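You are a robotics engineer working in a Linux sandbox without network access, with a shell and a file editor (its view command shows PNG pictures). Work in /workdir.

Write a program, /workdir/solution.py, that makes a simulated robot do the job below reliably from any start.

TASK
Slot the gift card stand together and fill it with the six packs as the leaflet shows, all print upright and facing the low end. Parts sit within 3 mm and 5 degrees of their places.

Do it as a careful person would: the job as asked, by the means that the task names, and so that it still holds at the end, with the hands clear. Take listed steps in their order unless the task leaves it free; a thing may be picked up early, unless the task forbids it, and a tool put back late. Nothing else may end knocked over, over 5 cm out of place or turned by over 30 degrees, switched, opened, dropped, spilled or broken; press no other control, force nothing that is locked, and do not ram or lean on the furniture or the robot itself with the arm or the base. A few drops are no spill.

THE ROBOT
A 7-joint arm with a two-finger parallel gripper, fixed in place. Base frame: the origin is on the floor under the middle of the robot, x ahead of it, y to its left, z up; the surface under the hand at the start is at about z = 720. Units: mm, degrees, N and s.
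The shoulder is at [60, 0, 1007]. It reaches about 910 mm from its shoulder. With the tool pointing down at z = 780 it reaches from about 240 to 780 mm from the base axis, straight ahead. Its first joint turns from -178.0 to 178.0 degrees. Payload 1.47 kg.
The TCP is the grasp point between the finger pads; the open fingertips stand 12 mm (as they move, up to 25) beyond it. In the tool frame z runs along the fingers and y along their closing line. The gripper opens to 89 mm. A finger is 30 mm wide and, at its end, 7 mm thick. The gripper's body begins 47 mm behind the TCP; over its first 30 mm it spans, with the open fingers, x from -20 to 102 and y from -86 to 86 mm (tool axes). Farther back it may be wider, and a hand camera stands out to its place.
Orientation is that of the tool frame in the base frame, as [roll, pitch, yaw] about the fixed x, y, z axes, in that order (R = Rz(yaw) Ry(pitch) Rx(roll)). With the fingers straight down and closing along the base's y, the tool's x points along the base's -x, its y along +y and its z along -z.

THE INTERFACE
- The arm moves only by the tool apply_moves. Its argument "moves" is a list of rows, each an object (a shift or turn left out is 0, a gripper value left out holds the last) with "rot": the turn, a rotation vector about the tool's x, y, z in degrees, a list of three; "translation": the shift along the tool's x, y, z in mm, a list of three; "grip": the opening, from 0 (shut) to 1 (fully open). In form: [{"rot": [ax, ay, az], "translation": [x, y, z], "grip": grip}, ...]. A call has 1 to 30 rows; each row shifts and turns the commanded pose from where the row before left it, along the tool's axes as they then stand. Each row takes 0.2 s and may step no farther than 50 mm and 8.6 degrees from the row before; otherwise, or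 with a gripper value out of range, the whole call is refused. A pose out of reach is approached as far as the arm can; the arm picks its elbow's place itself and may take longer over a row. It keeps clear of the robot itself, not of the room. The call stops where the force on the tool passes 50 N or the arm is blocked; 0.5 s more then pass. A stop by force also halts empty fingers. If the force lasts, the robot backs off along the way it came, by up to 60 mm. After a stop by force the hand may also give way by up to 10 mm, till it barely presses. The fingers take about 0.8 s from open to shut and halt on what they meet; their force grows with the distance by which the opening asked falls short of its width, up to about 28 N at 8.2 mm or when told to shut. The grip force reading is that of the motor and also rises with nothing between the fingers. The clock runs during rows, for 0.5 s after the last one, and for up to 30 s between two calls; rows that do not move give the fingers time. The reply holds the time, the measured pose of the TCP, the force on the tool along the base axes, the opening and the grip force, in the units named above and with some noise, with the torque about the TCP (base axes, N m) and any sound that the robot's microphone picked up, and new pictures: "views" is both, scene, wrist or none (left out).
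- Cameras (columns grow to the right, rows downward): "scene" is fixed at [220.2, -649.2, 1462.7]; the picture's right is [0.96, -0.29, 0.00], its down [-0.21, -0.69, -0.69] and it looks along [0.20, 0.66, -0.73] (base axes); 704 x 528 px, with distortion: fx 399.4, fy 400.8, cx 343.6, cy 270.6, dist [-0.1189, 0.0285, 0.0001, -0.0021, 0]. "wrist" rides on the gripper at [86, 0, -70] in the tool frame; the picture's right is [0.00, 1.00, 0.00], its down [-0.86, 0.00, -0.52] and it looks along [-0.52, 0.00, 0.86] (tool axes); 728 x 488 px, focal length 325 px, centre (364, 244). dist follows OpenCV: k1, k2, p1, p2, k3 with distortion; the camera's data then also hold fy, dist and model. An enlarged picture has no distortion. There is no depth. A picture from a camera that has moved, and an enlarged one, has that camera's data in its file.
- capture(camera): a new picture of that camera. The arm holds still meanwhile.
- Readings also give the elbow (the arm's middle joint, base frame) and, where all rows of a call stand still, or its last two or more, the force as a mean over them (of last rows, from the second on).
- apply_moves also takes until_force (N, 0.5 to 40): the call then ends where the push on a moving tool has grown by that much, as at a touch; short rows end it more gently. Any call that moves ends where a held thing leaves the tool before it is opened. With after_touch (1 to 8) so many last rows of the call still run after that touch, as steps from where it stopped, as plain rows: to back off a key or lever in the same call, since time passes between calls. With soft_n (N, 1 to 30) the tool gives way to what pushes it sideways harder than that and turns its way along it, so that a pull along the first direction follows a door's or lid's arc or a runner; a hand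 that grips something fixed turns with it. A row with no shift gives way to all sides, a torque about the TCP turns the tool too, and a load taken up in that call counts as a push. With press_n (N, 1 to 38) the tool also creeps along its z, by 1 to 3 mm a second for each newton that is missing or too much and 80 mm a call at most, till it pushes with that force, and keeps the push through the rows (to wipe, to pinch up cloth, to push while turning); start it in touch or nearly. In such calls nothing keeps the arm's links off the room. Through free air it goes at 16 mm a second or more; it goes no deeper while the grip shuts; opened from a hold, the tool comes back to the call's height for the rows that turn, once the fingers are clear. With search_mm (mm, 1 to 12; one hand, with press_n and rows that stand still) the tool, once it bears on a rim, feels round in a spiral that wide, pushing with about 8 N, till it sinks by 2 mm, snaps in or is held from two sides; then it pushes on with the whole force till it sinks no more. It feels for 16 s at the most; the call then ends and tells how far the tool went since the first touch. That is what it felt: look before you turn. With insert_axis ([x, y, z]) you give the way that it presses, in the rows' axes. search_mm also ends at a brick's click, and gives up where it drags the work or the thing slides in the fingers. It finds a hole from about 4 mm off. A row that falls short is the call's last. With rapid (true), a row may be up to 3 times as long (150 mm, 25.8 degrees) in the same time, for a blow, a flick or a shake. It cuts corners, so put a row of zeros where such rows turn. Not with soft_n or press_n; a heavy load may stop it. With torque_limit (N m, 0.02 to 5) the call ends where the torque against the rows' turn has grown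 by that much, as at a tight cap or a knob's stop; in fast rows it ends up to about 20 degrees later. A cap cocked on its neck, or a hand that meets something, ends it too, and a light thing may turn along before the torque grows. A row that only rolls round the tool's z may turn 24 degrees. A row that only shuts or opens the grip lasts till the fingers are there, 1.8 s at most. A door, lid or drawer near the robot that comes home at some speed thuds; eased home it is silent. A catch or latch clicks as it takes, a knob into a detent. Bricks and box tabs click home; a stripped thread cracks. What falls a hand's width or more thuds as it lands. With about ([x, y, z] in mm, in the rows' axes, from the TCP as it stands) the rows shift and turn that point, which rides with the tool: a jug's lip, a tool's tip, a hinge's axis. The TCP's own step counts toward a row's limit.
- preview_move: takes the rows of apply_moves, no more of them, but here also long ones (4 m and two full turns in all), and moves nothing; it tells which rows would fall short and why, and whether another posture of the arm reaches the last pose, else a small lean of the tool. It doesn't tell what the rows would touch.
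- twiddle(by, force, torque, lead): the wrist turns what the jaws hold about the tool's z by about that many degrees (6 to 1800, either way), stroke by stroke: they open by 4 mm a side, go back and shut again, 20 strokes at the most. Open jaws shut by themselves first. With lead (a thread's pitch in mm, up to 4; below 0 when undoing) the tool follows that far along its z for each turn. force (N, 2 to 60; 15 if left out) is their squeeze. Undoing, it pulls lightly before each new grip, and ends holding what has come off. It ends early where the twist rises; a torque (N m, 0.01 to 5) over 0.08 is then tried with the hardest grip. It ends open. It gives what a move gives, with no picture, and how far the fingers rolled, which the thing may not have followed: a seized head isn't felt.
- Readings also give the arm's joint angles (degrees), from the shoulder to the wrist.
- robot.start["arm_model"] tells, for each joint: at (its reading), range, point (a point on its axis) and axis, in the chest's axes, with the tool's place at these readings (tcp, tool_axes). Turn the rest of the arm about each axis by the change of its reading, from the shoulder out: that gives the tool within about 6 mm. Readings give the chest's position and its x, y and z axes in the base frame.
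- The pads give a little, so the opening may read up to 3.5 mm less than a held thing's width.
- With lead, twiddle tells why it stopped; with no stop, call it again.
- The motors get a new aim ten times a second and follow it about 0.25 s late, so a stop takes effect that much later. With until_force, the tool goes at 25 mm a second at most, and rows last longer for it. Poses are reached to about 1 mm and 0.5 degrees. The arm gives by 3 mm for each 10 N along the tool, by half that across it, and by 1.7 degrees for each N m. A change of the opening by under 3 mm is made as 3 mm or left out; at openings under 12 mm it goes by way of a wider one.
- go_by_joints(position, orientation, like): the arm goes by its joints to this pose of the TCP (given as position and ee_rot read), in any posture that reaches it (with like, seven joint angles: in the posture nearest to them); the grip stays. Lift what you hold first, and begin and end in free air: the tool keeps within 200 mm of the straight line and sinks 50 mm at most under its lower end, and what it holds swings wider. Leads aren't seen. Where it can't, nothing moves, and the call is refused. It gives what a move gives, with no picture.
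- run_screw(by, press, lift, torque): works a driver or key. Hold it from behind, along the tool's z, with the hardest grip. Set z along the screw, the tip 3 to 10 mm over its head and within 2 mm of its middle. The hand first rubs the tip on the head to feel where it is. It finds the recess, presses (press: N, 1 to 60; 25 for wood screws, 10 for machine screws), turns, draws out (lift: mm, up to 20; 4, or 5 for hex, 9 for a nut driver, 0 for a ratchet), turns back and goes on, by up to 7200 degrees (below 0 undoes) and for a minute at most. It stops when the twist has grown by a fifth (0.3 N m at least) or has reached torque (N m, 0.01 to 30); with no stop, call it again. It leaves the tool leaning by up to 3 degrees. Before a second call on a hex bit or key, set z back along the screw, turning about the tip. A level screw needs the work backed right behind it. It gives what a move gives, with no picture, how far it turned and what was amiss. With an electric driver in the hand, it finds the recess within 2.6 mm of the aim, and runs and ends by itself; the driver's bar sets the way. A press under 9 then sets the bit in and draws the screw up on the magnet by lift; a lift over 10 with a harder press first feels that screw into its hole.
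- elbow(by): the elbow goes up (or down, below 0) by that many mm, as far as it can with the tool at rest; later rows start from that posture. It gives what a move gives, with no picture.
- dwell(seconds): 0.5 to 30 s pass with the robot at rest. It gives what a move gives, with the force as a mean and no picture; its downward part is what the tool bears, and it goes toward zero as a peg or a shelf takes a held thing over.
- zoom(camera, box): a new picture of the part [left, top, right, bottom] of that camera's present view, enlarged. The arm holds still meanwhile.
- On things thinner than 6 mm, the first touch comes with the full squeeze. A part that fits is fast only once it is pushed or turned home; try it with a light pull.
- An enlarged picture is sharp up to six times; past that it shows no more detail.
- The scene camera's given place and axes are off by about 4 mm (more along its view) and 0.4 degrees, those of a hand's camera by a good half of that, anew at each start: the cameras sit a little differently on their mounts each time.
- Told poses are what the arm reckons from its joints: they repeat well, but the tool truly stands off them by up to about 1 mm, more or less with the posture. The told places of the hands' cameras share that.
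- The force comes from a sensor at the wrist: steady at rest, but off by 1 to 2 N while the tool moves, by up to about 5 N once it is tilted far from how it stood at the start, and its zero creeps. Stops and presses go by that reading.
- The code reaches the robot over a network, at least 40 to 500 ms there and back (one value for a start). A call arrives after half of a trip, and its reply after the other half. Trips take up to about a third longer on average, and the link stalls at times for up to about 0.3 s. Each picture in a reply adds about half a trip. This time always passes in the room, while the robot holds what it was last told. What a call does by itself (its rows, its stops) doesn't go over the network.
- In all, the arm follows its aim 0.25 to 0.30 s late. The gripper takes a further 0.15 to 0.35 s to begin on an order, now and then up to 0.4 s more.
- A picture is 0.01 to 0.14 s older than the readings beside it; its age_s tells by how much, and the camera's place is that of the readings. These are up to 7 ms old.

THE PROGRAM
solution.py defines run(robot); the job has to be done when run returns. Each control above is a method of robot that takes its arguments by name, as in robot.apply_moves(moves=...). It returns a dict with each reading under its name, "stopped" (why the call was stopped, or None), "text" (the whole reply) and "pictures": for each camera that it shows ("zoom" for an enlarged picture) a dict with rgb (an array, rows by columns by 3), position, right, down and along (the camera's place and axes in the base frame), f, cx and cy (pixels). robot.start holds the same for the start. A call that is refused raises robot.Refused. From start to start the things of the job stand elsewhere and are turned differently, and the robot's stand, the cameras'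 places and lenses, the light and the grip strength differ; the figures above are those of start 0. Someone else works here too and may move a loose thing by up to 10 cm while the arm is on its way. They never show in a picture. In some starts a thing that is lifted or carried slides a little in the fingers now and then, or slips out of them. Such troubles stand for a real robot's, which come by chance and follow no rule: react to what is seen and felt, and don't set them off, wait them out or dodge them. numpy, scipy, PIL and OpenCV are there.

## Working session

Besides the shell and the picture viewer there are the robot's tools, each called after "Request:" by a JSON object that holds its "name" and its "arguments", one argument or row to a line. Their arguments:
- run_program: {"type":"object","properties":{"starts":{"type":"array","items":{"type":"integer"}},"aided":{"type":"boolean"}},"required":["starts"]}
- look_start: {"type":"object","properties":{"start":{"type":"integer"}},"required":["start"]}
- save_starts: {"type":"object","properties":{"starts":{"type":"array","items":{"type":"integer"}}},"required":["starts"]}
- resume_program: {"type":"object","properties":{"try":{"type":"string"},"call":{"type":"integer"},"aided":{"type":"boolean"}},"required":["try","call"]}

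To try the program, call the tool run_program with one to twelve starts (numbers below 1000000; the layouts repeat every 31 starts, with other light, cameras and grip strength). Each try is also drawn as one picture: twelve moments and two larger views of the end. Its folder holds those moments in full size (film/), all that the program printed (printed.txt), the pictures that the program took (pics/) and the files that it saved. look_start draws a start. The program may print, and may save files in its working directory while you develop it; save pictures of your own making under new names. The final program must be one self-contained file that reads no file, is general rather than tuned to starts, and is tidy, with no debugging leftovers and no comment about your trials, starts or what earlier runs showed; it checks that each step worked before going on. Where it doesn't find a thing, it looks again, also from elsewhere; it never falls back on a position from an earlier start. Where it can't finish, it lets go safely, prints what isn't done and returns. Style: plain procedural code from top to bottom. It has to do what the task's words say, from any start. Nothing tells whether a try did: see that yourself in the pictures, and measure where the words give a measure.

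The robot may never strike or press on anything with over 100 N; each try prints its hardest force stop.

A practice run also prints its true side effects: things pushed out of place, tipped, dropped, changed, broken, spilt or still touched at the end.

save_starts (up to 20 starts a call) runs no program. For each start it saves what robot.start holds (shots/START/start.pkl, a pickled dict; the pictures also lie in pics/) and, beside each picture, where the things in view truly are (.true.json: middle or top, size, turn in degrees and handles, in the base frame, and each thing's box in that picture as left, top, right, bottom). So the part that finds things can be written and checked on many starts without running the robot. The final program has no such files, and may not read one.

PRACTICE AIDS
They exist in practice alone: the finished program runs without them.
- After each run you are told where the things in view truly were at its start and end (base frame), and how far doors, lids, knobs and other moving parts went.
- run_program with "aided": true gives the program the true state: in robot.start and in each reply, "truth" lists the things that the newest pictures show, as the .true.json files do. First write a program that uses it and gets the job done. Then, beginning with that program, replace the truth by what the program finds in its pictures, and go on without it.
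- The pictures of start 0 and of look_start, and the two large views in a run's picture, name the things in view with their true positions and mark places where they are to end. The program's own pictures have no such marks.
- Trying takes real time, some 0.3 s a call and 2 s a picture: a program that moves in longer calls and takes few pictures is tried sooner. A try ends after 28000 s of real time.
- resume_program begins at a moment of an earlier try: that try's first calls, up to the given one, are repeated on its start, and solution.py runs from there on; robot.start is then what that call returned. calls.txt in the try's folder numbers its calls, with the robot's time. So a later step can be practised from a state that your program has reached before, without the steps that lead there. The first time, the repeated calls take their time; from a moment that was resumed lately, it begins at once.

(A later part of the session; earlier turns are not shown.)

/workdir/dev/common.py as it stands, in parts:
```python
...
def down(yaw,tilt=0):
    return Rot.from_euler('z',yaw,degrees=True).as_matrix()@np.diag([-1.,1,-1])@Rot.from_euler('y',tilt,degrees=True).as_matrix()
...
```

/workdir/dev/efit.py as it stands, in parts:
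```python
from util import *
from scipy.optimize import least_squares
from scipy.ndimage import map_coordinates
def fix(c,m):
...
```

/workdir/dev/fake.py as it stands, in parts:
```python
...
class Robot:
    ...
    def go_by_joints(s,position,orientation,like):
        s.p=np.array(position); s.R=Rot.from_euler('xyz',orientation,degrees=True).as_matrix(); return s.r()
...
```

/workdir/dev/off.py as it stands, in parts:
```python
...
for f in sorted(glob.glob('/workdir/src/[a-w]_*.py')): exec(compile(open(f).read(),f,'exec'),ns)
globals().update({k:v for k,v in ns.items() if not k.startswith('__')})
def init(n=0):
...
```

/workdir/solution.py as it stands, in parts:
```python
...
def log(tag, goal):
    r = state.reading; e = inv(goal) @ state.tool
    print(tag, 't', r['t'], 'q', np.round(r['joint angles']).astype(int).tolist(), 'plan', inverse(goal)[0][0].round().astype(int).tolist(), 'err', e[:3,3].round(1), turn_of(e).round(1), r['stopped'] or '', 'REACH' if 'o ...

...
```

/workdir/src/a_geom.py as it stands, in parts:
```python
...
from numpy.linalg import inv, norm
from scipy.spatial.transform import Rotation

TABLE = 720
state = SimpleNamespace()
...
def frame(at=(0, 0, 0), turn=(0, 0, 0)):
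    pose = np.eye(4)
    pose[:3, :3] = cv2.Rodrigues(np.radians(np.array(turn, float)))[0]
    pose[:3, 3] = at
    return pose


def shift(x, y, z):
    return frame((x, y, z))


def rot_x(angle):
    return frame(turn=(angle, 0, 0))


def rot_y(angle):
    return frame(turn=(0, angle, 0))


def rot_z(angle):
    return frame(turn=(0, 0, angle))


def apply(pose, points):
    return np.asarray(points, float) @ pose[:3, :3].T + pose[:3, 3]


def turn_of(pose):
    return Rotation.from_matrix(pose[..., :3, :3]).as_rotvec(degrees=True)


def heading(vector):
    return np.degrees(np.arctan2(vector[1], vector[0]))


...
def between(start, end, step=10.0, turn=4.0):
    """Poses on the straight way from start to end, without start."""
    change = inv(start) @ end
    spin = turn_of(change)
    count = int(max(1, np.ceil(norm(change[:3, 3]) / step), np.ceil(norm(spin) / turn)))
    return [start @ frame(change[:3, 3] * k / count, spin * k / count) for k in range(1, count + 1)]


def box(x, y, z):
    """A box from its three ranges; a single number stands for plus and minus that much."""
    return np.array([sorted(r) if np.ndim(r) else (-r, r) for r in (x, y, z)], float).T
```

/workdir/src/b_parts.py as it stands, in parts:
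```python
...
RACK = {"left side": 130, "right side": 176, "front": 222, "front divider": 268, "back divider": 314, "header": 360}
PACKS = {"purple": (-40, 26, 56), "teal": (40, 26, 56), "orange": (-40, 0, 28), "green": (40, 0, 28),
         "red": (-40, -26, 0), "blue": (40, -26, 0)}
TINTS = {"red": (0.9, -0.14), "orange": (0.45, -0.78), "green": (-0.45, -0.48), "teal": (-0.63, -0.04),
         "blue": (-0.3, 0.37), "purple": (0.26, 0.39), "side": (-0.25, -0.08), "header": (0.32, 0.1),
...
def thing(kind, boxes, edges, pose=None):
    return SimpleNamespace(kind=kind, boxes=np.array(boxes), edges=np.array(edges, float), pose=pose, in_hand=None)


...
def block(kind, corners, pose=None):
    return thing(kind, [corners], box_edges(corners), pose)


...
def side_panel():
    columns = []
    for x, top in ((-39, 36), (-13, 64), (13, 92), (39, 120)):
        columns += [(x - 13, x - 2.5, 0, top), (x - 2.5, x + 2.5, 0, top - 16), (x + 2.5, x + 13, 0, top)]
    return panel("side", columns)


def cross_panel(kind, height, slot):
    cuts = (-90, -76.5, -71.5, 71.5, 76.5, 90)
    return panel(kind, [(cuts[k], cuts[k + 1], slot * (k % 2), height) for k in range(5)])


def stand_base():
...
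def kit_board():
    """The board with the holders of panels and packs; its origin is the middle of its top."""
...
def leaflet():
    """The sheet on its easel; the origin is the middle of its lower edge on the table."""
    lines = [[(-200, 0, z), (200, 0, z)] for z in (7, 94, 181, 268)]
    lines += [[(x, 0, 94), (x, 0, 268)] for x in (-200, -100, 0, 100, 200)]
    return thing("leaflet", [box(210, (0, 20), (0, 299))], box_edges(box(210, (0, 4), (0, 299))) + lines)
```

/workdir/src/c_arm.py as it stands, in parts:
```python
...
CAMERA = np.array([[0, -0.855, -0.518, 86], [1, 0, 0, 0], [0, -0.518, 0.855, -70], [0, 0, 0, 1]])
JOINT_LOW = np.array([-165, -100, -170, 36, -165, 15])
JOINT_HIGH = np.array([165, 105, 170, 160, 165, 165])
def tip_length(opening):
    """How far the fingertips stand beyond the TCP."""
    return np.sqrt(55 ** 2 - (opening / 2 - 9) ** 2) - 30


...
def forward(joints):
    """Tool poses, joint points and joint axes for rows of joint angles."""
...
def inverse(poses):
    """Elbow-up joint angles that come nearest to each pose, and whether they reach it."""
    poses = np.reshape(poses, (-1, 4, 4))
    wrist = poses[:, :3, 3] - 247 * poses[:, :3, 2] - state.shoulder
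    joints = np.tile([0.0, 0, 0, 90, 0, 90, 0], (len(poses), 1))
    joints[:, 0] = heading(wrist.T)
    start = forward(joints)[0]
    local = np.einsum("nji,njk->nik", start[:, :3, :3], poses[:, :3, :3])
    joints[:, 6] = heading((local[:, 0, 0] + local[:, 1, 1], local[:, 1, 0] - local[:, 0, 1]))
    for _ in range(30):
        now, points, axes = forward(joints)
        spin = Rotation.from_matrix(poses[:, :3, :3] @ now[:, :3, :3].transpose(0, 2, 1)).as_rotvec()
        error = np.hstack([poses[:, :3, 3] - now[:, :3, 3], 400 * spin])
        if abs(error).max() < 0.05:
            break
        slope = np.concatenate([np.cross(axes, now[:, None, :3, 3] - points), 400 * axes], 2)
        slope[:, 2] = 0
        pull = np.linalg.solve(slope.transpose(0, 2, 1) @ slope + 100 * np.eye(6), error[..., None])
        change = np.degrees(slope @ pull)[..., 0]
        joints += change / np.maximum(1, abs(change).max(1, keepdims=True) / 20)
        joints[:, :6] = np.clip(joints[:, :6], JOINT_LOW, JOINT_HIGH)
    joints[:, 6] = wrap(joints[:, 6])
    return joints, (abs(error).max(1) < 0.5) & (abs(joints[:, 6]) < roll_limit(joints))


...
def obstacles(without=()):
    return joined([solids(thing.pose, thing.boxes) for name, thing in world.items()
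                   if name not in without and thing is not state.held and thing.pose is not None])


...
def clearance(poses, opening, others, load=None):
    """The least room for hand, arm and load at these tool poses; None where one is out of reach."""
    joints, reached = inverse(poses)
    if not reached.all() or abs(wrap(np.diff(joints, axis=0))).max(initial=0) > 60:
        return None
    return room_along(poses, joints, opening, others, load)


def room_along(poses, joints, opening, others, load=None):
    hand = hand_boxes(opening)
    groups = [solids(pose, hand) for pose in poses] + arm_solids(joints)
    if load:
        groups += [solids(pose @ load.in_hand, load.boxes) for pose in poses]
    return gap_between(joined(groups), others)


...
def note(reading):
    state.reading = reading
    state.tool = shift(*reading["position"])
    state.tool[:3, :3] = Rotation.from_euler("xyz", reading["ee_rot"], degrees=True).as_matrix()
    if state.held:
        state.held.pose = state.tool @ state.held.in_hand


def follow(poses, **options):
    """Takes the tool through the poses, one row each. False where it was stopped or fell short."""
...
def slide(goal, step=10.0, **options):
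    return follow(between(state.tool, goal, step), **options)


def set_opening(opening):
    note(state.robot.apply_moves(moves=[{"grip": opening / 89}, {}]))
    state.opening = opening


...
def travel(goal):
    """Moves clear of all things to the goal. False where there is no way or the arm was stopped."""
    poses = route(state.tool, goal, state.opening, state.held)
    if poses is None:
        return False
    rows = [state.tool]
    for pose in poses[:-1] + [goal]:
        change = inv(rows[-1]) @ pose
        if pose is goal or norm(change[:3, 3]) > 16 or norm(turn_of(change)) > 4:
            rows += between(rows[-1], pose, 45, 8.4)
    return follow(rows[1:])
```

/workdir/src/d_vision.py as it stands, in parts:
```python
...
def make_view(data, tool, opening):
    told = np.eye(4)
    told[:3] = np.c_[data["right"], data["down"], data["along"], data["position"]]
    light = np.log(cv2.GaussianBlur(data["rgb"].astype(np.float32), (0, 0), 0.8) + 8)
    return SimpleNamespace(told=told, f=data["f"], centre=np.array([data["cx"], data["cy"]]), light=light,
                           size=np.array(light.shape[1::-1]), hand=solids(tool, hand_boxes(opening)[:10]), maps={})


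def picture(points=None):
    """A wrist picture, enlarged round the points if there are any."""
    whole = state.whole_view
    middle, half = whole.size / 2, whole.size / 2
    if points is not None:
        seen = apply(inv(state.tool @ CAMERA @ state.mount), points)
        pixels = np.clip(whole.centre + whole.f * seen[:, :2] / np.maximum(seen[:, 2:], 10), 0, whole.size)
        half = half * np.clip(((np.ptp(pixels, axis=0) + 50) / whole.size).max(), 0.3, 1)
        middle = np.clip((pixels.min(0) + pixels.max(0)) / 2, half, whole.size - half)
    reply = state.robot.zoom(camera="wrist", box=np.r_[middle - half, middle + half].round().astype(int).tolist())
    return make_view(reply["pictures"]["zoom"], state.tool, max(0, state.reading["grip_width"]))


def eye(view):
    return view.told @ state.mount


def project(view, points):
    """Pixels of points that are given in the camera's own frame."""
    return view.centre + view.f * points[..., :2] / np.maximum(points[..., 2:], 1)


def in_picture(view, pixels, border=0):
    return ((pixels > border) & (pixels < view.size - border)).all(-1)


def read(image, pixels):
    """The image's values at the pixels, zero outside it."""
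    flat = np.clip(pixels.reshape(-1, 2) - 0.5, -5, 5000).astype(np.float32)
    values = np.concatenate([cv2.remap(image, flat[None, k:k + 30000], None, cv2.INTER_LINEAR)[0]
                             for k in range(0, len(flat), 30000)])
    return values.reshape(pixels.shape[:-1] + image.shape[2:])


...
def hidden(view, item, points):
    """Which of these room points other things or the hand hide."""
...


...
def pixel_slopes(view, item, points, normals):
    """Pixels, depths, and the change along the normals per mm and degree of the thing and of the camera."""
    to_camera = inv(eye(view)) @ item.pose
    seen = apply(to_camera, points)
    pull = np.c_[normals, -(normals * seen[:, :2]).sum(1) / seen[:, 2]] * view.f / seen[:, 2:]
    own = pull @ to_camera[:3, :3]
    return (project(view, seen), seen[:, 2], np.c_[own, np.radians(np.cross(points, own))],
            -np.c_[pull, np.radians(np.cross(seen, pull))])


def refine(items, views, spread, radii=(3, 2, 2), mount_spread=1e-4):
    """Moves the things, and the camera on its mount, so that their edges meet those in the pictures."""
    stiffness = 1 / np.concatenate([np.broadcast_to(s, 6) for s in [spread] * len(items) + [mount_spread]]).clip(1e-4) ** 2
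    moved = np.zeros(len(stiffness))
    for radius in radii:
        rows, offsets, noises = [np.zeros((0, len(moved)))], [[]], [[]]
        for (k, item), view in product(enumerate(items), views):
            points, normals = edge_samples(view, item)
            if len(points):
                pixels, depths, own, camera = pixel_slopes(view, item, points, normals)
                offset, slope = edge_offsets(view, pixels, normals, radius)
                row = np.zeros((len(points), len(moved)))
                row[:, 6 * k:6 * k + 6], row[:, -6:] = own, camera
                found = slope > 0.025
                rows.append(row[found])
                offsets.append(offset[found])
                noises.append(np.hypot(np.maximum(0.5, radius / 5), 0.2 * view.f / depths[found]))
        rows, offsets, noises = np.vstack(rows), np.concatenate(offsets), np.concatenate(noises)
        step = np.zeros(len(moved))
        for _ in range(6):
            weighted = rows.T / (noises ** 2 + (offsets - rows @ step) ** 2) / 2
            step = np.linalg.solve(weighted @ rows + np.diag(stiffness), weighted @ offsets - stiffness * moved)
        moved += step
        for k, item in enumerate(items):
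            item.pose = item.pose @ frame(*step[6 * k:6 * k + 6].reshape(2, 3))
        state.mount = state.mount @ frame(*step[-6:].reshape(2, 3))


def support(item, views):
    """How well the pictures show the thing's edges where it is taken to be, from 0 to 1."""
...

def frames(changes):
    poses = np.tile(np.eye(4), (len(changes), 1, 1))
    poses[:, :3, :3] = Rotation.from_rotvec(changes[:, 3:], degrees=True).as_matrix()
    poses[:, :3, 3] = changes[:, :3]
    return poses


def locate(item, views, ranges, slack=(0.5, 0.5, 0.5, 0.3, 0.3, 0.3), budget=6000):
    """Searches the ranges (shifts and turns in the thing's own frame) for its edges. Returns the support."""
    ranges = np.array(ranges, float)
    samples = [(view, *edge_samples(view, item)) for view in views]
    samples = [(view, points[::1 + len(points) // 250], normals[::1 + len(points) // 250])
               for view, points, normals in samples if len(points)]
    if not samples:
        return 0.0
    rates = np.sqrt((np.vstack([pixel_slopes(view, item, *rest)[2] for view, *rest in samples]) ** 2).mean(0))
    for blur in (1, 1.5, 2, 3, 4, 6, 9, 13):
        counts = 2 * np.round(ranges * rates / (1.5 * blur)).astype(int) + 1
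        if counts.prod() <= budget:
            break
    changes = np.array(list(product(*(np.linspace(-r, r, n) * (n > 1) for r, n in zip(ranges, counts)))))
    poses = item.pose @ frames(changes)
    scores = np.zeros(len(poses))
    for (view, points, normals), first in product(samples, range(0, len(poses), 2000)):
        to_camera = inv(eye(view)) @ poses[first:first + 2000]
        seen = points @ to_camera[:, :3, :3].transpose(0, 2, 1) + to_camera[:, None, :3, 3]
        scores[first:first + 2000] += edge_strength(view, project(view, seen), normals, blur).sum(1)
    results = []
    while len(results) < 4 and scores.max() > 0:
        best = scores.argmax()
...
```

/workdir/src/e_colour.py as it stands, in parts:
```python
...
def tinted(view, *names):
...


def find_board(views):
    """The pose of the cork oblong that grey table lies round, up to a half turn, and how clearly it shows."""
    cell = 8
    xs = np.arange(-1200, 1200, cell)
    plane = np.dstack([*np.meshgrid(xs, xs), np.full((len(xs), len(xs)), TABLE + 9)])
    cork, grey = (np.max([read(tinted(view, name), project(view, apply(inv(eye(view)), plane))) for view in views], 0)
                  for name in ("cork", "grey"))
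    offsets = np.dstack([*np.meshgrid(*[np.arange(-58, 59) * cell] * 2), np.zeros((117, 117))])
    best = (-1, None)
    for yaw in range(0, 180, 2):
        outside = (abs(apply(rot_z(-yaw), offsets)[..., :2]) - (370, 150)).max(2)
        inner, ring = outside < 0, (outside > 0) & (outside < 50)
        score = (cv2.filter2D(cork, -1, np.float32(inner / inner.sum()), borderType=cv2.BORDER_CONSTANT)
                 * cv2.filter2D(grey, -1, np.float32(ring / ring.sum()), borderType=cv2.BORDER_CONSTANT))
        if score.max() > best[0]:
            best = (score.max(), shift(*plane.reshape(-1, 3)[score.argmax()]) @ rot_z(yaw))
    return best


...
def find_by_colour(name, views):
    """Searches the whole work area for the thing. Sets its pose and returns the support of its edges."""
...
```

View /workdir/dev/a.png

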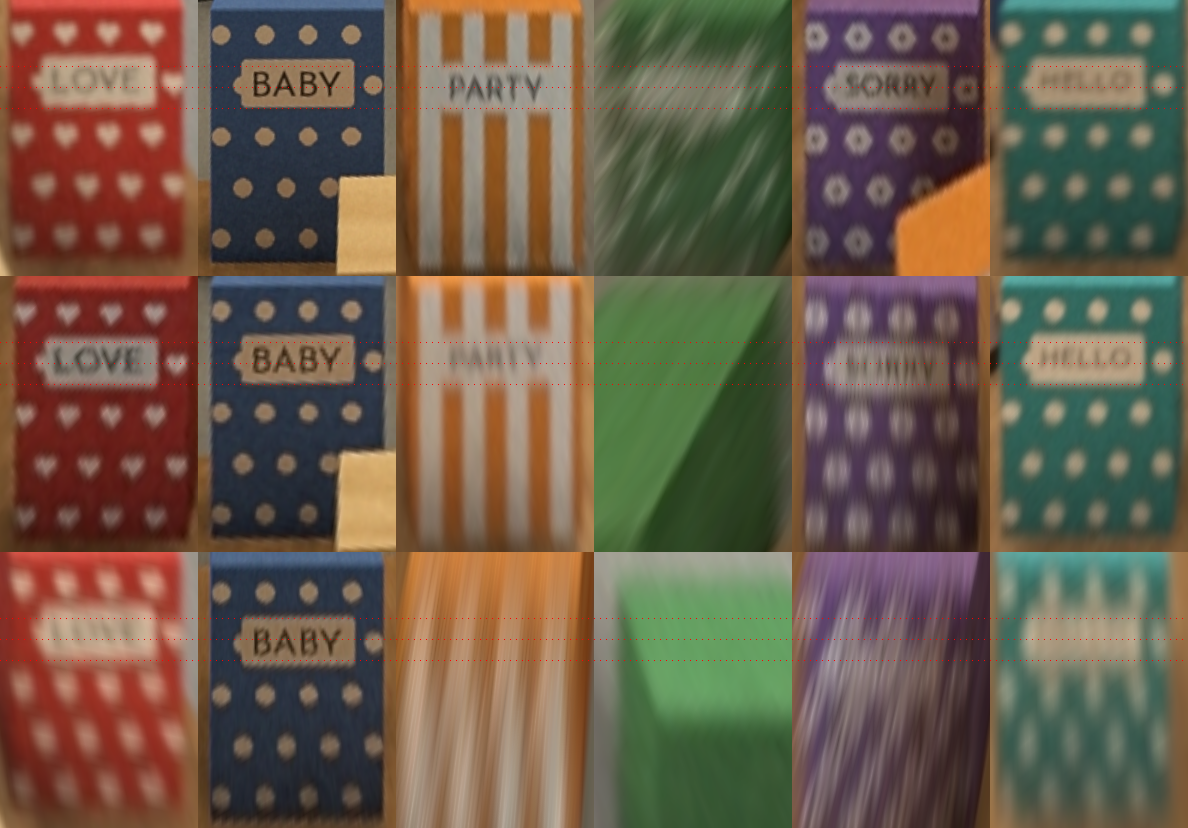

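```bash
cd /workdir/src && python3 - <<'EOF'
s=open('b_parts.py').read()
s=s.replace('''    return SimpleNamespace(kind=kind, boxes=np.array(boxes), edges=np.array(edges, float), pose=pose, in_hand=None)''',
'''    return SimpleNamespace(kind=kind, boxes=np.array(boxes), edges=np.array(edges, float), pose=pose,
                           pivot=np.zeros(3), in_hand=None, placed=False, label_seen=False)''')
s=s.replace('''PACKS = {"purple": (-40, 26, 56), "teal": (40, 26, 56), "orange": (-40, 0, 28), "green": (40, 0, 28),
         "red": (-40, -26, 0), "blue": (40, -26, 0)}
''','''PACKS = ("purple", "teal", "orange", "green", "red", "blue")
PLACES = {"left side": shift(-74, 0, -8) @ rot_z(90), "right side": shift(74, 0, -8) @ rot_z(90),
          "header": shift(0, 39, 56), "back divider": shift(0, 13, 28), "front divider": shift(0, -13, 0),
          "front": shift(0, -39, 0), "purple": shift(-40, 26, 98.5), "teal": shift(40, 26, 98.5),
          "orange": shift(-40, 0, 70.5), "green": shift(40, 0, 70.5), "red": shift(-40, -26, 42.5),
          "blue": shift(40, -26, 42.5)}
''')
s+='''def corners_of(item):
    """The corners of the box round the thing, in its own frame."""
    return np.array(list(product(*zip(item.boxes[:, 0].min(0), item.boxes[:, 1].max(0)))))


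'''
open('b_parts.py','w').write(s)

s=open('d_vision.py').read()
s=s.replace("np.radians(np.cross(points, own))]","np.radians(np.cross(points - item.pivot, own))]")
s=s.replace("item.pose = item.pose @ frame(*step[6 * k:6 * k + 6].reshape(2, 3))","item.pose = nudged(item, step[None, 6 * k:6 * k + 6])[0]")
s=s.replace("poses = item.pose @ frames(changes)","poses = nudged(item, changes)")
fr=s[s.index("def frames("):s.index("def locate(")]
s=s.replace(fr,"")
s=s.replace("def refine(",'''def nudged(item, changes):
    """The thing's pose after each row of shifts and turns about its pivot."""
    return item.pose @ shift(*item.pivot) @ frames(changes) @ shift(*-item.pivot)


def refine(''')
s=s.replace("""    whole = state.whole_view
    middle, half = whole.size / 2, whole.size / 2""","""    whole = state.whole_view
    middle = half = whole.size / 2""")
s=s.replace("    return make_view(reply[\"pictures\"][\"zoom\"], state.tool, max(0, state.reading[\"grip_width\"]))",
"    return make_view(reply[\"pictures\"][\"zoom\"], state.tool, max(0, state.reading[\"grip_width\"]))")
open('d_vision.py','w').write(s)
s=open('a_geom.py').read()
s=s.replace("def shift(",fr+"def shift(")
s=s.replace("from scipy.spatial","from scipy.optimize import least_squares\nfrom scipy.spatial")
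open('a_geom.py','w').write(s)

s=open('c_arm.py').read()
s=s.replace("""        slope[:, 2] = 0
        pull = np.linalg.solve(slope.transpose(0, 2, 1) @ slope + 100 * np.eye(6), error[..., None])
        change = np.degrees(slope @ pull)[..., 0]
""","""        slope[:, 2] = 0
        for _ in range(2):
            pull = np.linalg.solve(slope.transpose(0, 2, 1) @ slope + 100 * np.eye(6), error[..., None])
            change = np.degrees(slope @ pull)[..., 0]
            at_limit = np.where(change[:, :6] < 0, joints[:, :6] <= JOINT_LOW, joints[:, :6] >= JOINT_HIGH)
            slope[:, :6][at_limit] = 0
""")
s=s.replace("""    return follow(rows[1:])
""","""    for attempt in range(2):
        if follow(rows[1:] if attempt == 0 else between(state.tool, goal)):
            break
        if state.reading["stopped"] or norm(state.tool[:3, 3] - goal[:3, 3]) > 25:
            return False
    sag = forward(inverse(goal)[0])[1][0, 3, 2] - state.reading["elbow"][2]
    if sag > 25:
        note(state.robot.elbow(by=float(sag)))
    return True
""")
open('c_arm.py','w').write(s)

s=open('e_colour.py').read()
s=s.replace('''def find_board(views):''','''def balance_white(views):
    """Takes the commonest pale colour, which is the table's, for grey."""
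    light = np.vstack([view.light[::4, ::4].reshape(-1, 3) for view in views])
    light = light[light.min(1) > np.log(70)]
    tint = light[:, ::2] - light[:, 1:2]
    centre = np.zeros(2)
    for radius in (0.25, 0.15, 0.08, 0.05):
        centre = np.median(tint[norm(tint - centre, axis=1) < radius], 0)
    state.grey = np.float32([centre[0], 0, centre[1]])


def find_board(views):''')
s+='''def read_print(name, views):
    """Turns the pack's frame so that its label is on the upper half of its front, as far as the pictures tell."""
    item = world[name]
    turns = (np.eye(4), rot_y(180), rot_z(180), rot_x(180))
    patch = list(product(range(-15, 16, 2), [-9], range(12, 23, 2)))
    pale = np.full(4, np.nan)
    for k, turn in enumerate(turns):
        pose, readings = item.pose @ turn, []
        points = apply(pose, patch)
        for view in views:
            ray = eye(view)[:3, 3] - points.mean(0)
            pixels = project(view, apply(inv(eye(view)), points))
            clear = in_picture(view, pixels, 2) & ~hidden(view, item, points)
            facing = -pose[:3, 1] @ ray / norm(ray)
            if facing > 0.25 and clear.mean() > 0.8:
                readings.append((facing * view.f / norm(ray), 1 - read(tinted(view, name), pixels[clear]).mean()))
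        if readings:
            pale[k] = max(readings)[1]
    misfit = [np.nansum(abs(pale[[k, k ^ 1, k ^ 2, k ^ 3]] - (1, 0.35, 0, 0))) for k in range(4)]
    best = np.argmin(misfit + np.array([0, 0.1, 0.05, 0.15]) - 0.1 * np.array([(item.pose @ t)[2, 2] for t in turns]))
    if not item.label_seen or pale[best] > 0.75:
        item.pose, item.label_seen = item.pose @ turns[best], pale[best] > 0.75
    trace("print", name, pale.round(2), best, item.label_seen)


'''
open('e_colour.py','w').write(s)
EOF
cat > f_survey.py <<'EOF'
# ---------------------------------------------------------------- looking round

def view_pose(target, azimuth, pitch, distance):
    """The tool pose whose camera sees the target clear of the fingers, looking that way and that far from plumb."""
    pose = rot_z(azimuth) @ rot_y(203 - pitch)
    ray = apply(rot_z(azimuth) @ rot_y(-pitch), (0, 0, -distance))
    pose[:3, 3] = target - ray - pose[:3, :3] @ CAMERA[:3, 3]
    return pose


def look_at(target, side, pitch, distance):
    """Points the camera at the target, as nearly as it can from that many degrees beside the robot's line to it."""
    azimuth = heading(target - state.shoulder) + side
    changes = sorted(product(range(-60, 61, 15), (0, -10, 10, 20), (0, 60, 140)),
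                     key=lambda change: abs(change[0]) + 1.5 * abs(change[1]) + change[2] / 3)
    poses = [view_pose(target, azimuth + turn, pitch + lean, distance + back) for turn, lean, back in changes]
    joints, reached = inverse(poses)
    others = obstacles()
    for pose, angles in zip(np.array(poses)[reached], joints[reached]):
        if abs(angles[6]) < 168 and room_along([pose], [angles], state.opening, others, state.held) > 25:
            if travel(pose):
                return True
    return False


def views_of(point, sides, pitch=28, distance=400, points=None):
    return [picture(points) for side in sides if look_at(point, side, pitch, distance)]


def find_kit():
    """Looks down from high up until the board shows, and puts board, base and panels into the world."""
    slide(shift(0, 0, max(0, 1120 - state.tool[2, 3])) @ state.tool, 30)
    world["table"] = block("room", box(2000, 2000, (0, TABLE + 280)), np.eye(4))
    views, clarity = [], 0
    for azimuth in (-10, 40, -55, 85, 15):
        goal = view_pose(apply(shift(*state.shoulder[:2], 0) @ rot_z(azimuth), (560, 0, TABLE)), azimuth - 25, 20, 640)
        if not views:
            note(state.robot.go_by_joints(position=goal[:3, 3].tolist(), like=inverse(goal)[0][0].tolist(), orientation=(
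                Rotation.from_matrix(goal[:3, :3]).as_euler("xyz", degrees=True).tolist())))
        else:
            travel(goal)
        views.append(picture())
        if len(views) > 1:
            balance_white(views)
            clarity, pose = find_board(views)
            trace("board", clarity)
            if clarity > 0.35:
                break
    if clarity < 0.2:
        return False
    centre = pose[:3, 3]
    view = min(views, key=lambda v: norm(project(v, apply(inv(eye(v)), centre)) - v.size * (0.5, 0.35)))
    base = world["base"] = stand_base()
    fits = []
    for turn in (0, 180):
        base.pose = pose @ rot_z(turn) @ shift(0, 0, 16)
        fits.append((locate(base, [view], (30, 30, 0, 0, 0, 5)), base.pose, pose @ rot_z(turn)))
    trace("base", [round(fit[0], 2) for fit in fits])
    _, base.pose, pose = max(fits, key=lambda fit: fit[0])
    world["board"] = kit_board()
    world["board"].pose = pose
    world["table"].boxes = box(2000, 2000, (TABLE - 100, TABLE))[None]
    world["unseen"] = block("room", box(700, 400, (0, 165)), pose)
    world["behind"] = block("room", box(700, (200, 700), (0, 270)), pose)
    return True


def calibrate():
    """Finds how the camera sits on its mount from pictures of the base from several sides."""
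    base = world["base"]
    views, seen = [], []
    for side, pitch in ((-70, 22), (-20, 45), (110, 20), (60, 38), (20, 12)):
        if look_at(apply(base.pose, (0, 0, 20)), side, pitch, 290):
            view = picture(apply(base.pose, corners_of(base) * 1.25))
            if locate(base, [view], (24, 24, 8, 0, 0, 3)) > 0.55 or find_base([view]):
                views.append(view)
                seen.append(inv(eye(view)) @ base.pose)
    if len(views) < 3:
        return False
    points = corners_of(base)

    def misfit(values):
        mount, pose = frames(values.reshape(2, 6))
        errors = [apply(view.told @ mount @ local, points) - apply(base.pose @ pose, points)
                  for view, local in zip(views, seen)]
        return np.r_[np.ravel(errors), values[:6] / (4, 4, 6, 0.3, 0.3, 0.3)]

    state.mount, pose = frames(least_squares(misfit, np.zeros(12), loss="cauchy", f_scale=2).x.reshape(2, 6))
    base.pose = levelled(base.pose @ pose)
    refine([base], views, (3, 3, 3, 0.05, 0.05, 1), (4, 3, 2, 2), (3, 3, 3, 0.4, 0.4, 0.4))
    trace("mount", state.mount[:3, 3].round(1), turn_of(state.mount).round(2), len(views), support(base, views))
    return support(base, views) > 0.55


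def levelled(pose):
    return shift(*pose[:3, 3]) @ rot_z(heading(pose[:2, 0]))


def find_base(views):
    """Searches widely for a base that is no longer where it was."""
    base = world["base"]
    before = base.pose
    if locate(base, views[:2], (110, 110, 0, 0, 0, 35), (1, 1, 2, 0.3, 0.3, 1), 60000) > 0.55:
        return True
    base.pose = before
    return False


def survey():
    """Finds the board exactly, and the panels, the leaflet and the packs."""
    board, base = world["board"], world["base"]
    board.pose[2, 3] = base.pose[2, 3] - 16
    spots = ((200, -40, 35), (-120, 60, 40), (-330, 40, 40), (-330, 40, -40), (-120, 60, -40), (200, -40, -35))
    views = [view for u, v, side in spots for view in views_of(apply(board.pose, (u, v, 20)), [side], 28, 420)]
    for name, u in RACK.items():
        item = world[name] = (side_panel() if "side" in name else cross_panel("header", 152, 40) if name == "header"
                              else cross_panel("front", 36, 12) if name == "front" else cross_panel("divider", 64, 40))
        item.pose = board.pose @ shift(u, -40, 0) @ rot_z(90 if item.kind == "side" else -90)
    rough = board.pose
    locate(board, views, (20, 20, 0, 0, 0, 2.5), (1, 1, 0, 0, 0, 0.3))
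    for name in RACK:
        world[name].pose = board.pose @ inv(rough) @ world[name].pose
    for name in RACK:
        trace(name, locate(world[name], views, (4, 1, 0, 0, 0, 0), (1, 0.5, 0, 0.3, 0, 0.3)), off(name, board.pose))
    del world["unseen"]
    sheet = world["leaflet"] = leaflet()
    sheet.pose = board.pose @ shift(-200, 260, -4)
    upright = sheet.edges, sheet.boxes
    sheet.edges = apply(rot_x(-30), sheet.edges)
    sheet.boxes = np.array([box(210, (0.58 * z, 0.58 * z + 60), (z - 26, z)) for z in range(26, 261, 26)])
    if locate(sheet, views[1:5], (160, 80, 0, 0, 0, 20), (1, 1, 1, 0.5, 0.1, 0.5), 40000) > 0.45:
        world["behind"].boxes[0, 0, 1] = 330
    else:
        del world["leaflet"]
    trace("leaflet", support(sheet, views), (inv(board.pose) @ sheet.pose)[:3, 3].round(), turn_of(inv(board.pose) @ sheet.pose).round(1))
    for name in PACKS:
        world[name] = block("pack", box(29, 9, 42.5))
    for name in PACKS:
        clarity = find_by_colour(name, views)
        if clarity < 0.4:
            world[name].pose = None
        trace(name, clarity)
    for name in PACKS:
        if world[name].pose is not None:
            read_print(name, views)
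            trace(name, off(name, board.pose))


EOF
cat > g_panels.py <<'EOF'
# ---------------------------------------------------------------- taking and placing

def grasp(x, z, tilt, width, camera_turn=0):
    """A tool pose that closes along y with its fingertips at x, z and leans towards +x by tilt."""
    return shift(x, 0, z) @ rot_y(180 + tilt) @ rot_z(camera_turn) @ shift(0, 0, -tip_length(width))


def place_of(name):
    return world["base"].pose @ PLACES[name]


def misplacement(item, goal):
    """How far the corners of the thing are from where they would be at the goal, along the goal's axes."""
    return abs(apply(inv(goal) @ item.pose, corners_of(item)) - corners_of(item)).max(0)


def panel_options(name):
    """Ways to hold a panel, best first: the grasp in its frame, and how it is turned about in its place."""
    item = world[name]
    top = item.boxes[:, 1, 2].max()
    if item.kind == "side":
        return [(grasp(30, 78, tilt, 4), np.eye(4)) for tilt in (0, -10, -20)]
    if item.kind == "header":
        return [(grasp(x, top - 26, tilt, 4, 180), np.eye(4)) for x, tilt in ((38, 15), (38, 25), (50, 30))]
    options = []
    for tilt, turn in product((62, 55, 48, 40, 30), (0, 180)):
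        corner = np.array([78.5, top - 4]) + 16 * np.array([np.cos(np.radians(tilt)), -np.sin(np.radians(tilt))])
        options.append((grasp(*corner, tilt, 4), rot_z(turn)))
    return options


def entry(name):
    """How far above its place a part is clear of what it goes into."""
    return {"side": 14, "header": 64, "divider": 64, "front": 36, "pack": 44}[world[name].kind]


def waiting_pose(name, goal):
    """Where a part waits before it goes in: above its place and towards the low end."""
    away = apply(world["base"].pose, (0, -16, 0)) - world["base"].pose[:3, 3]
    return shift(0, 0, entry(name) + 14) @ shift(*away * (world[name].kind not in ("side", "header"))) @ goal


def backed(pose, distance):
    return pose @ shift(0, 0, -distance)


def plan_panel(name, others):
    item = world[name]
    for hold, turn in panel_options(name):
        start, end = item.pose @ hold, place_of(name) @ turn @ hold
        picking = clearance([backed(start, 55), start, shift(0, 0, 35) @ start], 22, others)
        placing = clearance([waiting_pose(name, end), shift(0, 0, entry(name)) @ end, end, backed(end, 45)], 14, others)
        trace("  option", picking, placing)
        if picking is not None and placing is not None and min(picking, placing) > 1:
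            return hold, turn
    return None


def take_hold(item, width):
    """Closes on the thing; from then on it moves with the tool. False where the fingers found something else."""
    set_opening(max(0, width - 7))
    state.opening = width
    if abs(state.reading["grip_width"] - width + 1) > 2.7:
        return False
    in_hand = inv(state.tool) @ item.pose
    closing = in_hand[1, :3] * (abs(in_hand[1, :3]) == abs(in_hand[1, :3]).max())
    square = np.cross(in_hand[:3, :3] @ closing / norm(closing), (0, 1, 0))
    item.in_hand = frame(turn=np.degrees(square)) @ in_hand
    item.in_hand[1, 3] = 0
    item.pivot = apply(inv(item.in_hand), (0, 0, tip_length(width) - 12))
    item.pose = state.tool @ item.in_hand
    state.held = item
    return True


def let_go(opening):
    if state.held:
        state.held.pivot = np.zeros(3)
    state.held = None
    set_opening(opening)


def check_hold(views):
    """Measures how the held thing sits in the fingers. False where it is gone."""
    item = state.held
    if state.reading["grip_width"] < state.opening - 3.6:
        return False
    across = abs(item.in_hand[1, :3]) > 0.7
    ranges = np.r_[6 * ~across, 7 * across]
    before = item.pose
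    clarity = locate(item, views, ranges, np.r_[0.4 * across, 0.3 * ~across])
    trace("  hold", round(clarity, 2), (shift(*-item.pivot) @ inv(before) @ item.pose @ shift(*item.pivot))[:3, 3].round(2), turn_of(inv(before) @ item.pose).round(2))
    item.in_hand = inv(state.tool) @ item.pose
    return clarity > 0.3


def check_base(views):
    """Measures the base again and carries the parts that stand in it along."""
    base = world["base"]
    before = base.pose
    clarity = locate(base, views, (3, 3, 0, 0, 0, 1), (1, 1, 0.3, 0.02, 0.02, 0.3))
    trace("  base", round(clarity, 2), (inv(before) @ base.pose)[:3, 3].round(2), turn_of(inv(before) @ base.pose).round(2))
    if clarity < 0.45:
        base.pose = before
    for item in world.values():
        if item.placed:
            item.pose = base.pose @ inv(before) @ item.pose
    return clarity >= 0.45


def pick_panel(name, hold):
    item = world[name]
    set_opening(22)
    if not travel(backed(item.pose @ hold, 55)):
        return False
    before = item.pose
    clarity = locate(item, [picture()], (3, 2.5, 0, 2, 0, 1), (1, 1, 0.3, 0.5, 0.1, 0.4))
    trace("  rack", round(clarity, 2), (inv(before) @ item.pose)[:3, 3].round(2), turn_of(inv(before) @ item.pose).round(2))
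    goal = item.pose @ hold
    slide(backed(goal, 30))
    if not slide(goal, 5, until_force=6) or not take_hold(item, 4):
        return False
    trace("  gripped", state.reading["grip_width"], err(goal))
    check_hold([picture()])
    return slide(shift(0, 0, 35) @ state.tool, 5)


def insert(name, turn):
    """Lowers the held part into its place. True once it is seen to be down."""
    item = state.held
    tool_at = lambda height, ahead=0: (world["base"].pose @ shift(0, ahead, height) @ PLACES[name] @ turn
                                       @ inv(item.in_hand))
    if not travel(waiting_pose(name, tool_at(0))):
        return False
    for attempt in range(3):
        ahead = -1.2 if item.kind == "divider" else 0
        for height in (entry(name) + 12, entry(name) + 4):
            slide(tool_at(height, ahead), 5)
            views = [picture()]
            if not check_hold(views):
                return False
            check_base(views)
            trace("  hover", err(tool_at(height, ahead)), forces())
        for height in (entry(name) - 4, 23 if item.kind == "divider" else None):
            if height is not None:
                slide(tool_at(height, ahead), 2, until_force=10)
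                trace("  stage", err(tool_at(height, ahead)), forces())
        if item.kind == "divider":
            slide(tool_at(17), 2, until_force=10)
        slide(tool_at(0.3), 2, until_force=12)
        trace("  down", err(tool_at(0)), forces())
        if not check_hold([picture()]):
            return False
        error = misplacement(item, place_of(name) @ turn)
        trace("  error", error.round(1))
        if error[2] < 4:
            return True
        slide(shift(0, 0, entry(name) + 12 - (item.pose[2, 3] - place_of(name)[2, 3])) @ state.tool, 3)
    return False


def fit_panel(name):
    item = world[name]
    plan = plan_panel(name, obstacles([name]))
    if not plan or not pick_panel(name, plan[0]) or not insert(name, plan[1]):
        return False
    let_go(14)
    item.placed = True
    trace("  released", forces())
    slide(backed(state.tool, 45), 5)
    views = [picture()]
    set_opening(60)
    views += views_of(apply(world["base"].pose, (0, 0, 60)), [-25 if state.reading["joint angles"][6] < 0 else 25], 50, 260)
    check_base(views)
    for other, part in world.items():
        if part.placed:
            clarity = locate(part, views, (1.5, 1, 0 if part.kind == "side" else 3, 10 if part.kind == "side" else 1, 0, 0))
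            trace("  placed", other, round(clarity, 2), off(other, place_of(other)))
    return True


EOF
cat > h_run.py <<'EOF'
def run(robot):
    state.robot, state.arm, state.held, state.opening = robot, robot.start["arm_model"], None, 89
    state.chest = shift(*robot.start["chest position"])
    state.shoulder = apply(state.chest, state.arm["point"][0])
    state.mount, state.grey = np.eye(4), np.zeros(3, np.float32)
    note(robot.start)
    state.whole_view = make_view(robot.start["pictures"]["wrist"], state.tool, 89)
    if not (find_kit() and calibrate()):
        print("no kit")
        return
    survey()
    for name in list(PLACES)[:6]:
        trace("PART", name)
        if not fit_panel(name):
            print("failed", name)
            return
EOF
cat > z_trace.py <<'EOF'


import pickle, copy, time as _time
_log = []
def trace(*a):
    def f(x):
        if isinstance(x, (float, np.floating)): return f"{x:.2f}"
        if isinstance(x, np.ndarray): return "[" + " ".join(f"{v:g}" for v in x.ravel().round(2)) + "]"
        return str(x)
    _log.append(f"{state.reading['t']:6.1f} #{_count[0]} " + " ".join(f(x) for x in a))
def off(name, ref):
    T = inv(ref) @ world[name].pose
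    return f"{T[:3,3].round(1).tolist()} {turn_of(T).round(1).tolist()}"
def err(goal):
    B = world['base'].pose[:3, :3]
    return f"e{(B.T @ (state.tool[:3,3] - goal[:3,3])).round(1).tolist()} r{(B.T @ turn_of(state.tool @ inv(goal))).round(1).tolist()}"
def forces():
    r = state.reading; B = world['base'].pose[:3, :3]
    return f"F{(B.T @ r.get('mean force', r['contact_force'])).round(1).tolist()} T{(B.T @ r['ft_torque']).round(2).tolist()} w{r['grip_width']} {r['stopped'] or ''}"
_count = [0]; _shots = {}
class _Wrap:
    def __init__(s, r): s._r = r; s.start = r.start; s.Refused = r.Refused
    def __getattr__(s, n):
        def call(**k):
            out = getattr(s._r, n)(**k); _count[0] += 1
            if n == 'zoom':
                _shots[_count[0]] = dict(tool=state.tool.copy(), mount=state.mount.copy(), grey=state.grey, width=state.reading['grip_width'], truth=out.get('truth'),
                    world={a: dict(vars(b)) for a, b in copy.deepcopy(world).items()}, held=[a for a, b in world.items() if b is state.held])
            elif out.get('stopped') or 'reach' in out['text'] or 'sound' in out['text'] or 'heard' in out['text']:
                _log.append(f"       #{_count[0]} {n}: " + ' | '.join(l for l in out['text'].split('\n') if not l.startswith(('t:','position','ee_rot','contact','mean f','ft_','grip','joint','elbow:','chest')))[:230])
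            return out
        return call
_run = run
def run(robot):
    t = _time.time()
    try:
        _run(_Wrap(robot))
    except Exception:
        import traceback; _log.append(traceback.format_exc()); print('CRASH')
    open('log.txt', 'w').write('\n'.join(_log) + '\n'); pickle.dump(_shots, open('shots.pkl', 'wb'))
    print('real', round(_time.time() - t))
EOF
cat > /workdir/dev/mk.sh <<'EOF'
#!/bin/bash
cd /workdir; python3 dev/build.py solution.py src/[a-w]_*.py src/z_trace.py $@ && python3 -m py_compile solution.py && (python3 -m pyflakes solution.py 2>/dev/null | head); wc -l solution.py
EOF
chmod +x /workdir/dev/mk.sh; /workdir/dev/mk.sh; sed -i "s#^globals().update#ns['trace']=lambda *a:print(*a); ns['off']=lambda n,r:desc(inv(r)@world[n].pose)\nglobals().update#" /workdir/dev/off.py
```

```text
1112 solution.py
```

Request:
{"name": "run_program", "arguments": {
  "starts": [5],
  "aided": true
}}

```text
start 5: the program ran to its end; ended at 288 s after 117 calls; force stops 0; side effects: cs header is still touched; picture: runs/012_start5/film.png
truly, at the start (base frame, mm): stepped side panel middle [470.0, -155.0, 789.0], turned -90.0 degrees; stepped side panel middle [470.0, -201.0, 789.0], turned -90.0 degrees; low front panel middle [470.0, -247.0, 747.0], turned 180.0 degrees; divider panel middle [470.0, -293.0, 761.0], turned 180.0 degrees; divider panel middle [470.0, -339.0, 761.0], turned 180.0 degrees; tall header panel middle [470.0, -385.0, 805.0], turned 180.0 degrees; gift card pack middle [616.0, 47.0, 771.0], turned -27.0 degrees; gift card pack middle [598.0, 266.0, 771.0], turned -174.0 degrees; gift card pack middle [398.0, 187.0, 771.0], turned -146.0 degrees; gift card pack middle [678.0, 171.0, 762.0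], turned 79.0 degrees; gift card pack middle [405.0, 298.0, 771.0], turned -148.0 degrees; gift card pack middle [576.0, 153.0, 771.0], turned -40.0 degrees; stepped stand base middle [510.0, -25.0, 771.0], turned -90.0 degrees; card stand kit board middle [510.0, -25.0, 732.0], turned -90.0 degrees
truly, at the end (base frame, mm): stepped side panel middle [510.0, 49.0, 797.0], turned -90.0 degrees; stepped side panel middle [510.0, -99.0, 797.0], turned -90.0 degrees; low front panel middle [470.0, -247.0, 747.0], turned -180.0 degrees; divider panel middle [470.0, -293.0, 761.0], turned -180.0 degrees; divider panel middle [470.0, -339.0, 761.0], turned -180.0 degrees; tall header panel middle [550.0, -21.0, 943.0], turned -90.0 degrees; gift card pack middle [616.0, 47.0, 771.0], turned -27.0 degrees; gift card pack middle [598.0, 266.0, 771.0], turned -174.0 degrees; gift card pack middle [398.0, 187.0, 771.0], turned -145.0 degrees; gift card pack middle [678.0, 171.0, 762.0], turned 79.0 degrees; gift card pack middle [405.0, 298.0, 771.0], turned -148.0 degrees; gift card pack middle [576.0, 153.0, 771.0], turned -40.0 degrees; stepped stand base middle [510.0, -25.0, 771.0], turned -90.0 degrees; card stand kit board middle [510.0, -25.0, 732.0], turned -90.0 degrees; card stand leaflet middle [875.0, 167.0, 853.0], turned -85.0 degrees
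failed header
real 272
```

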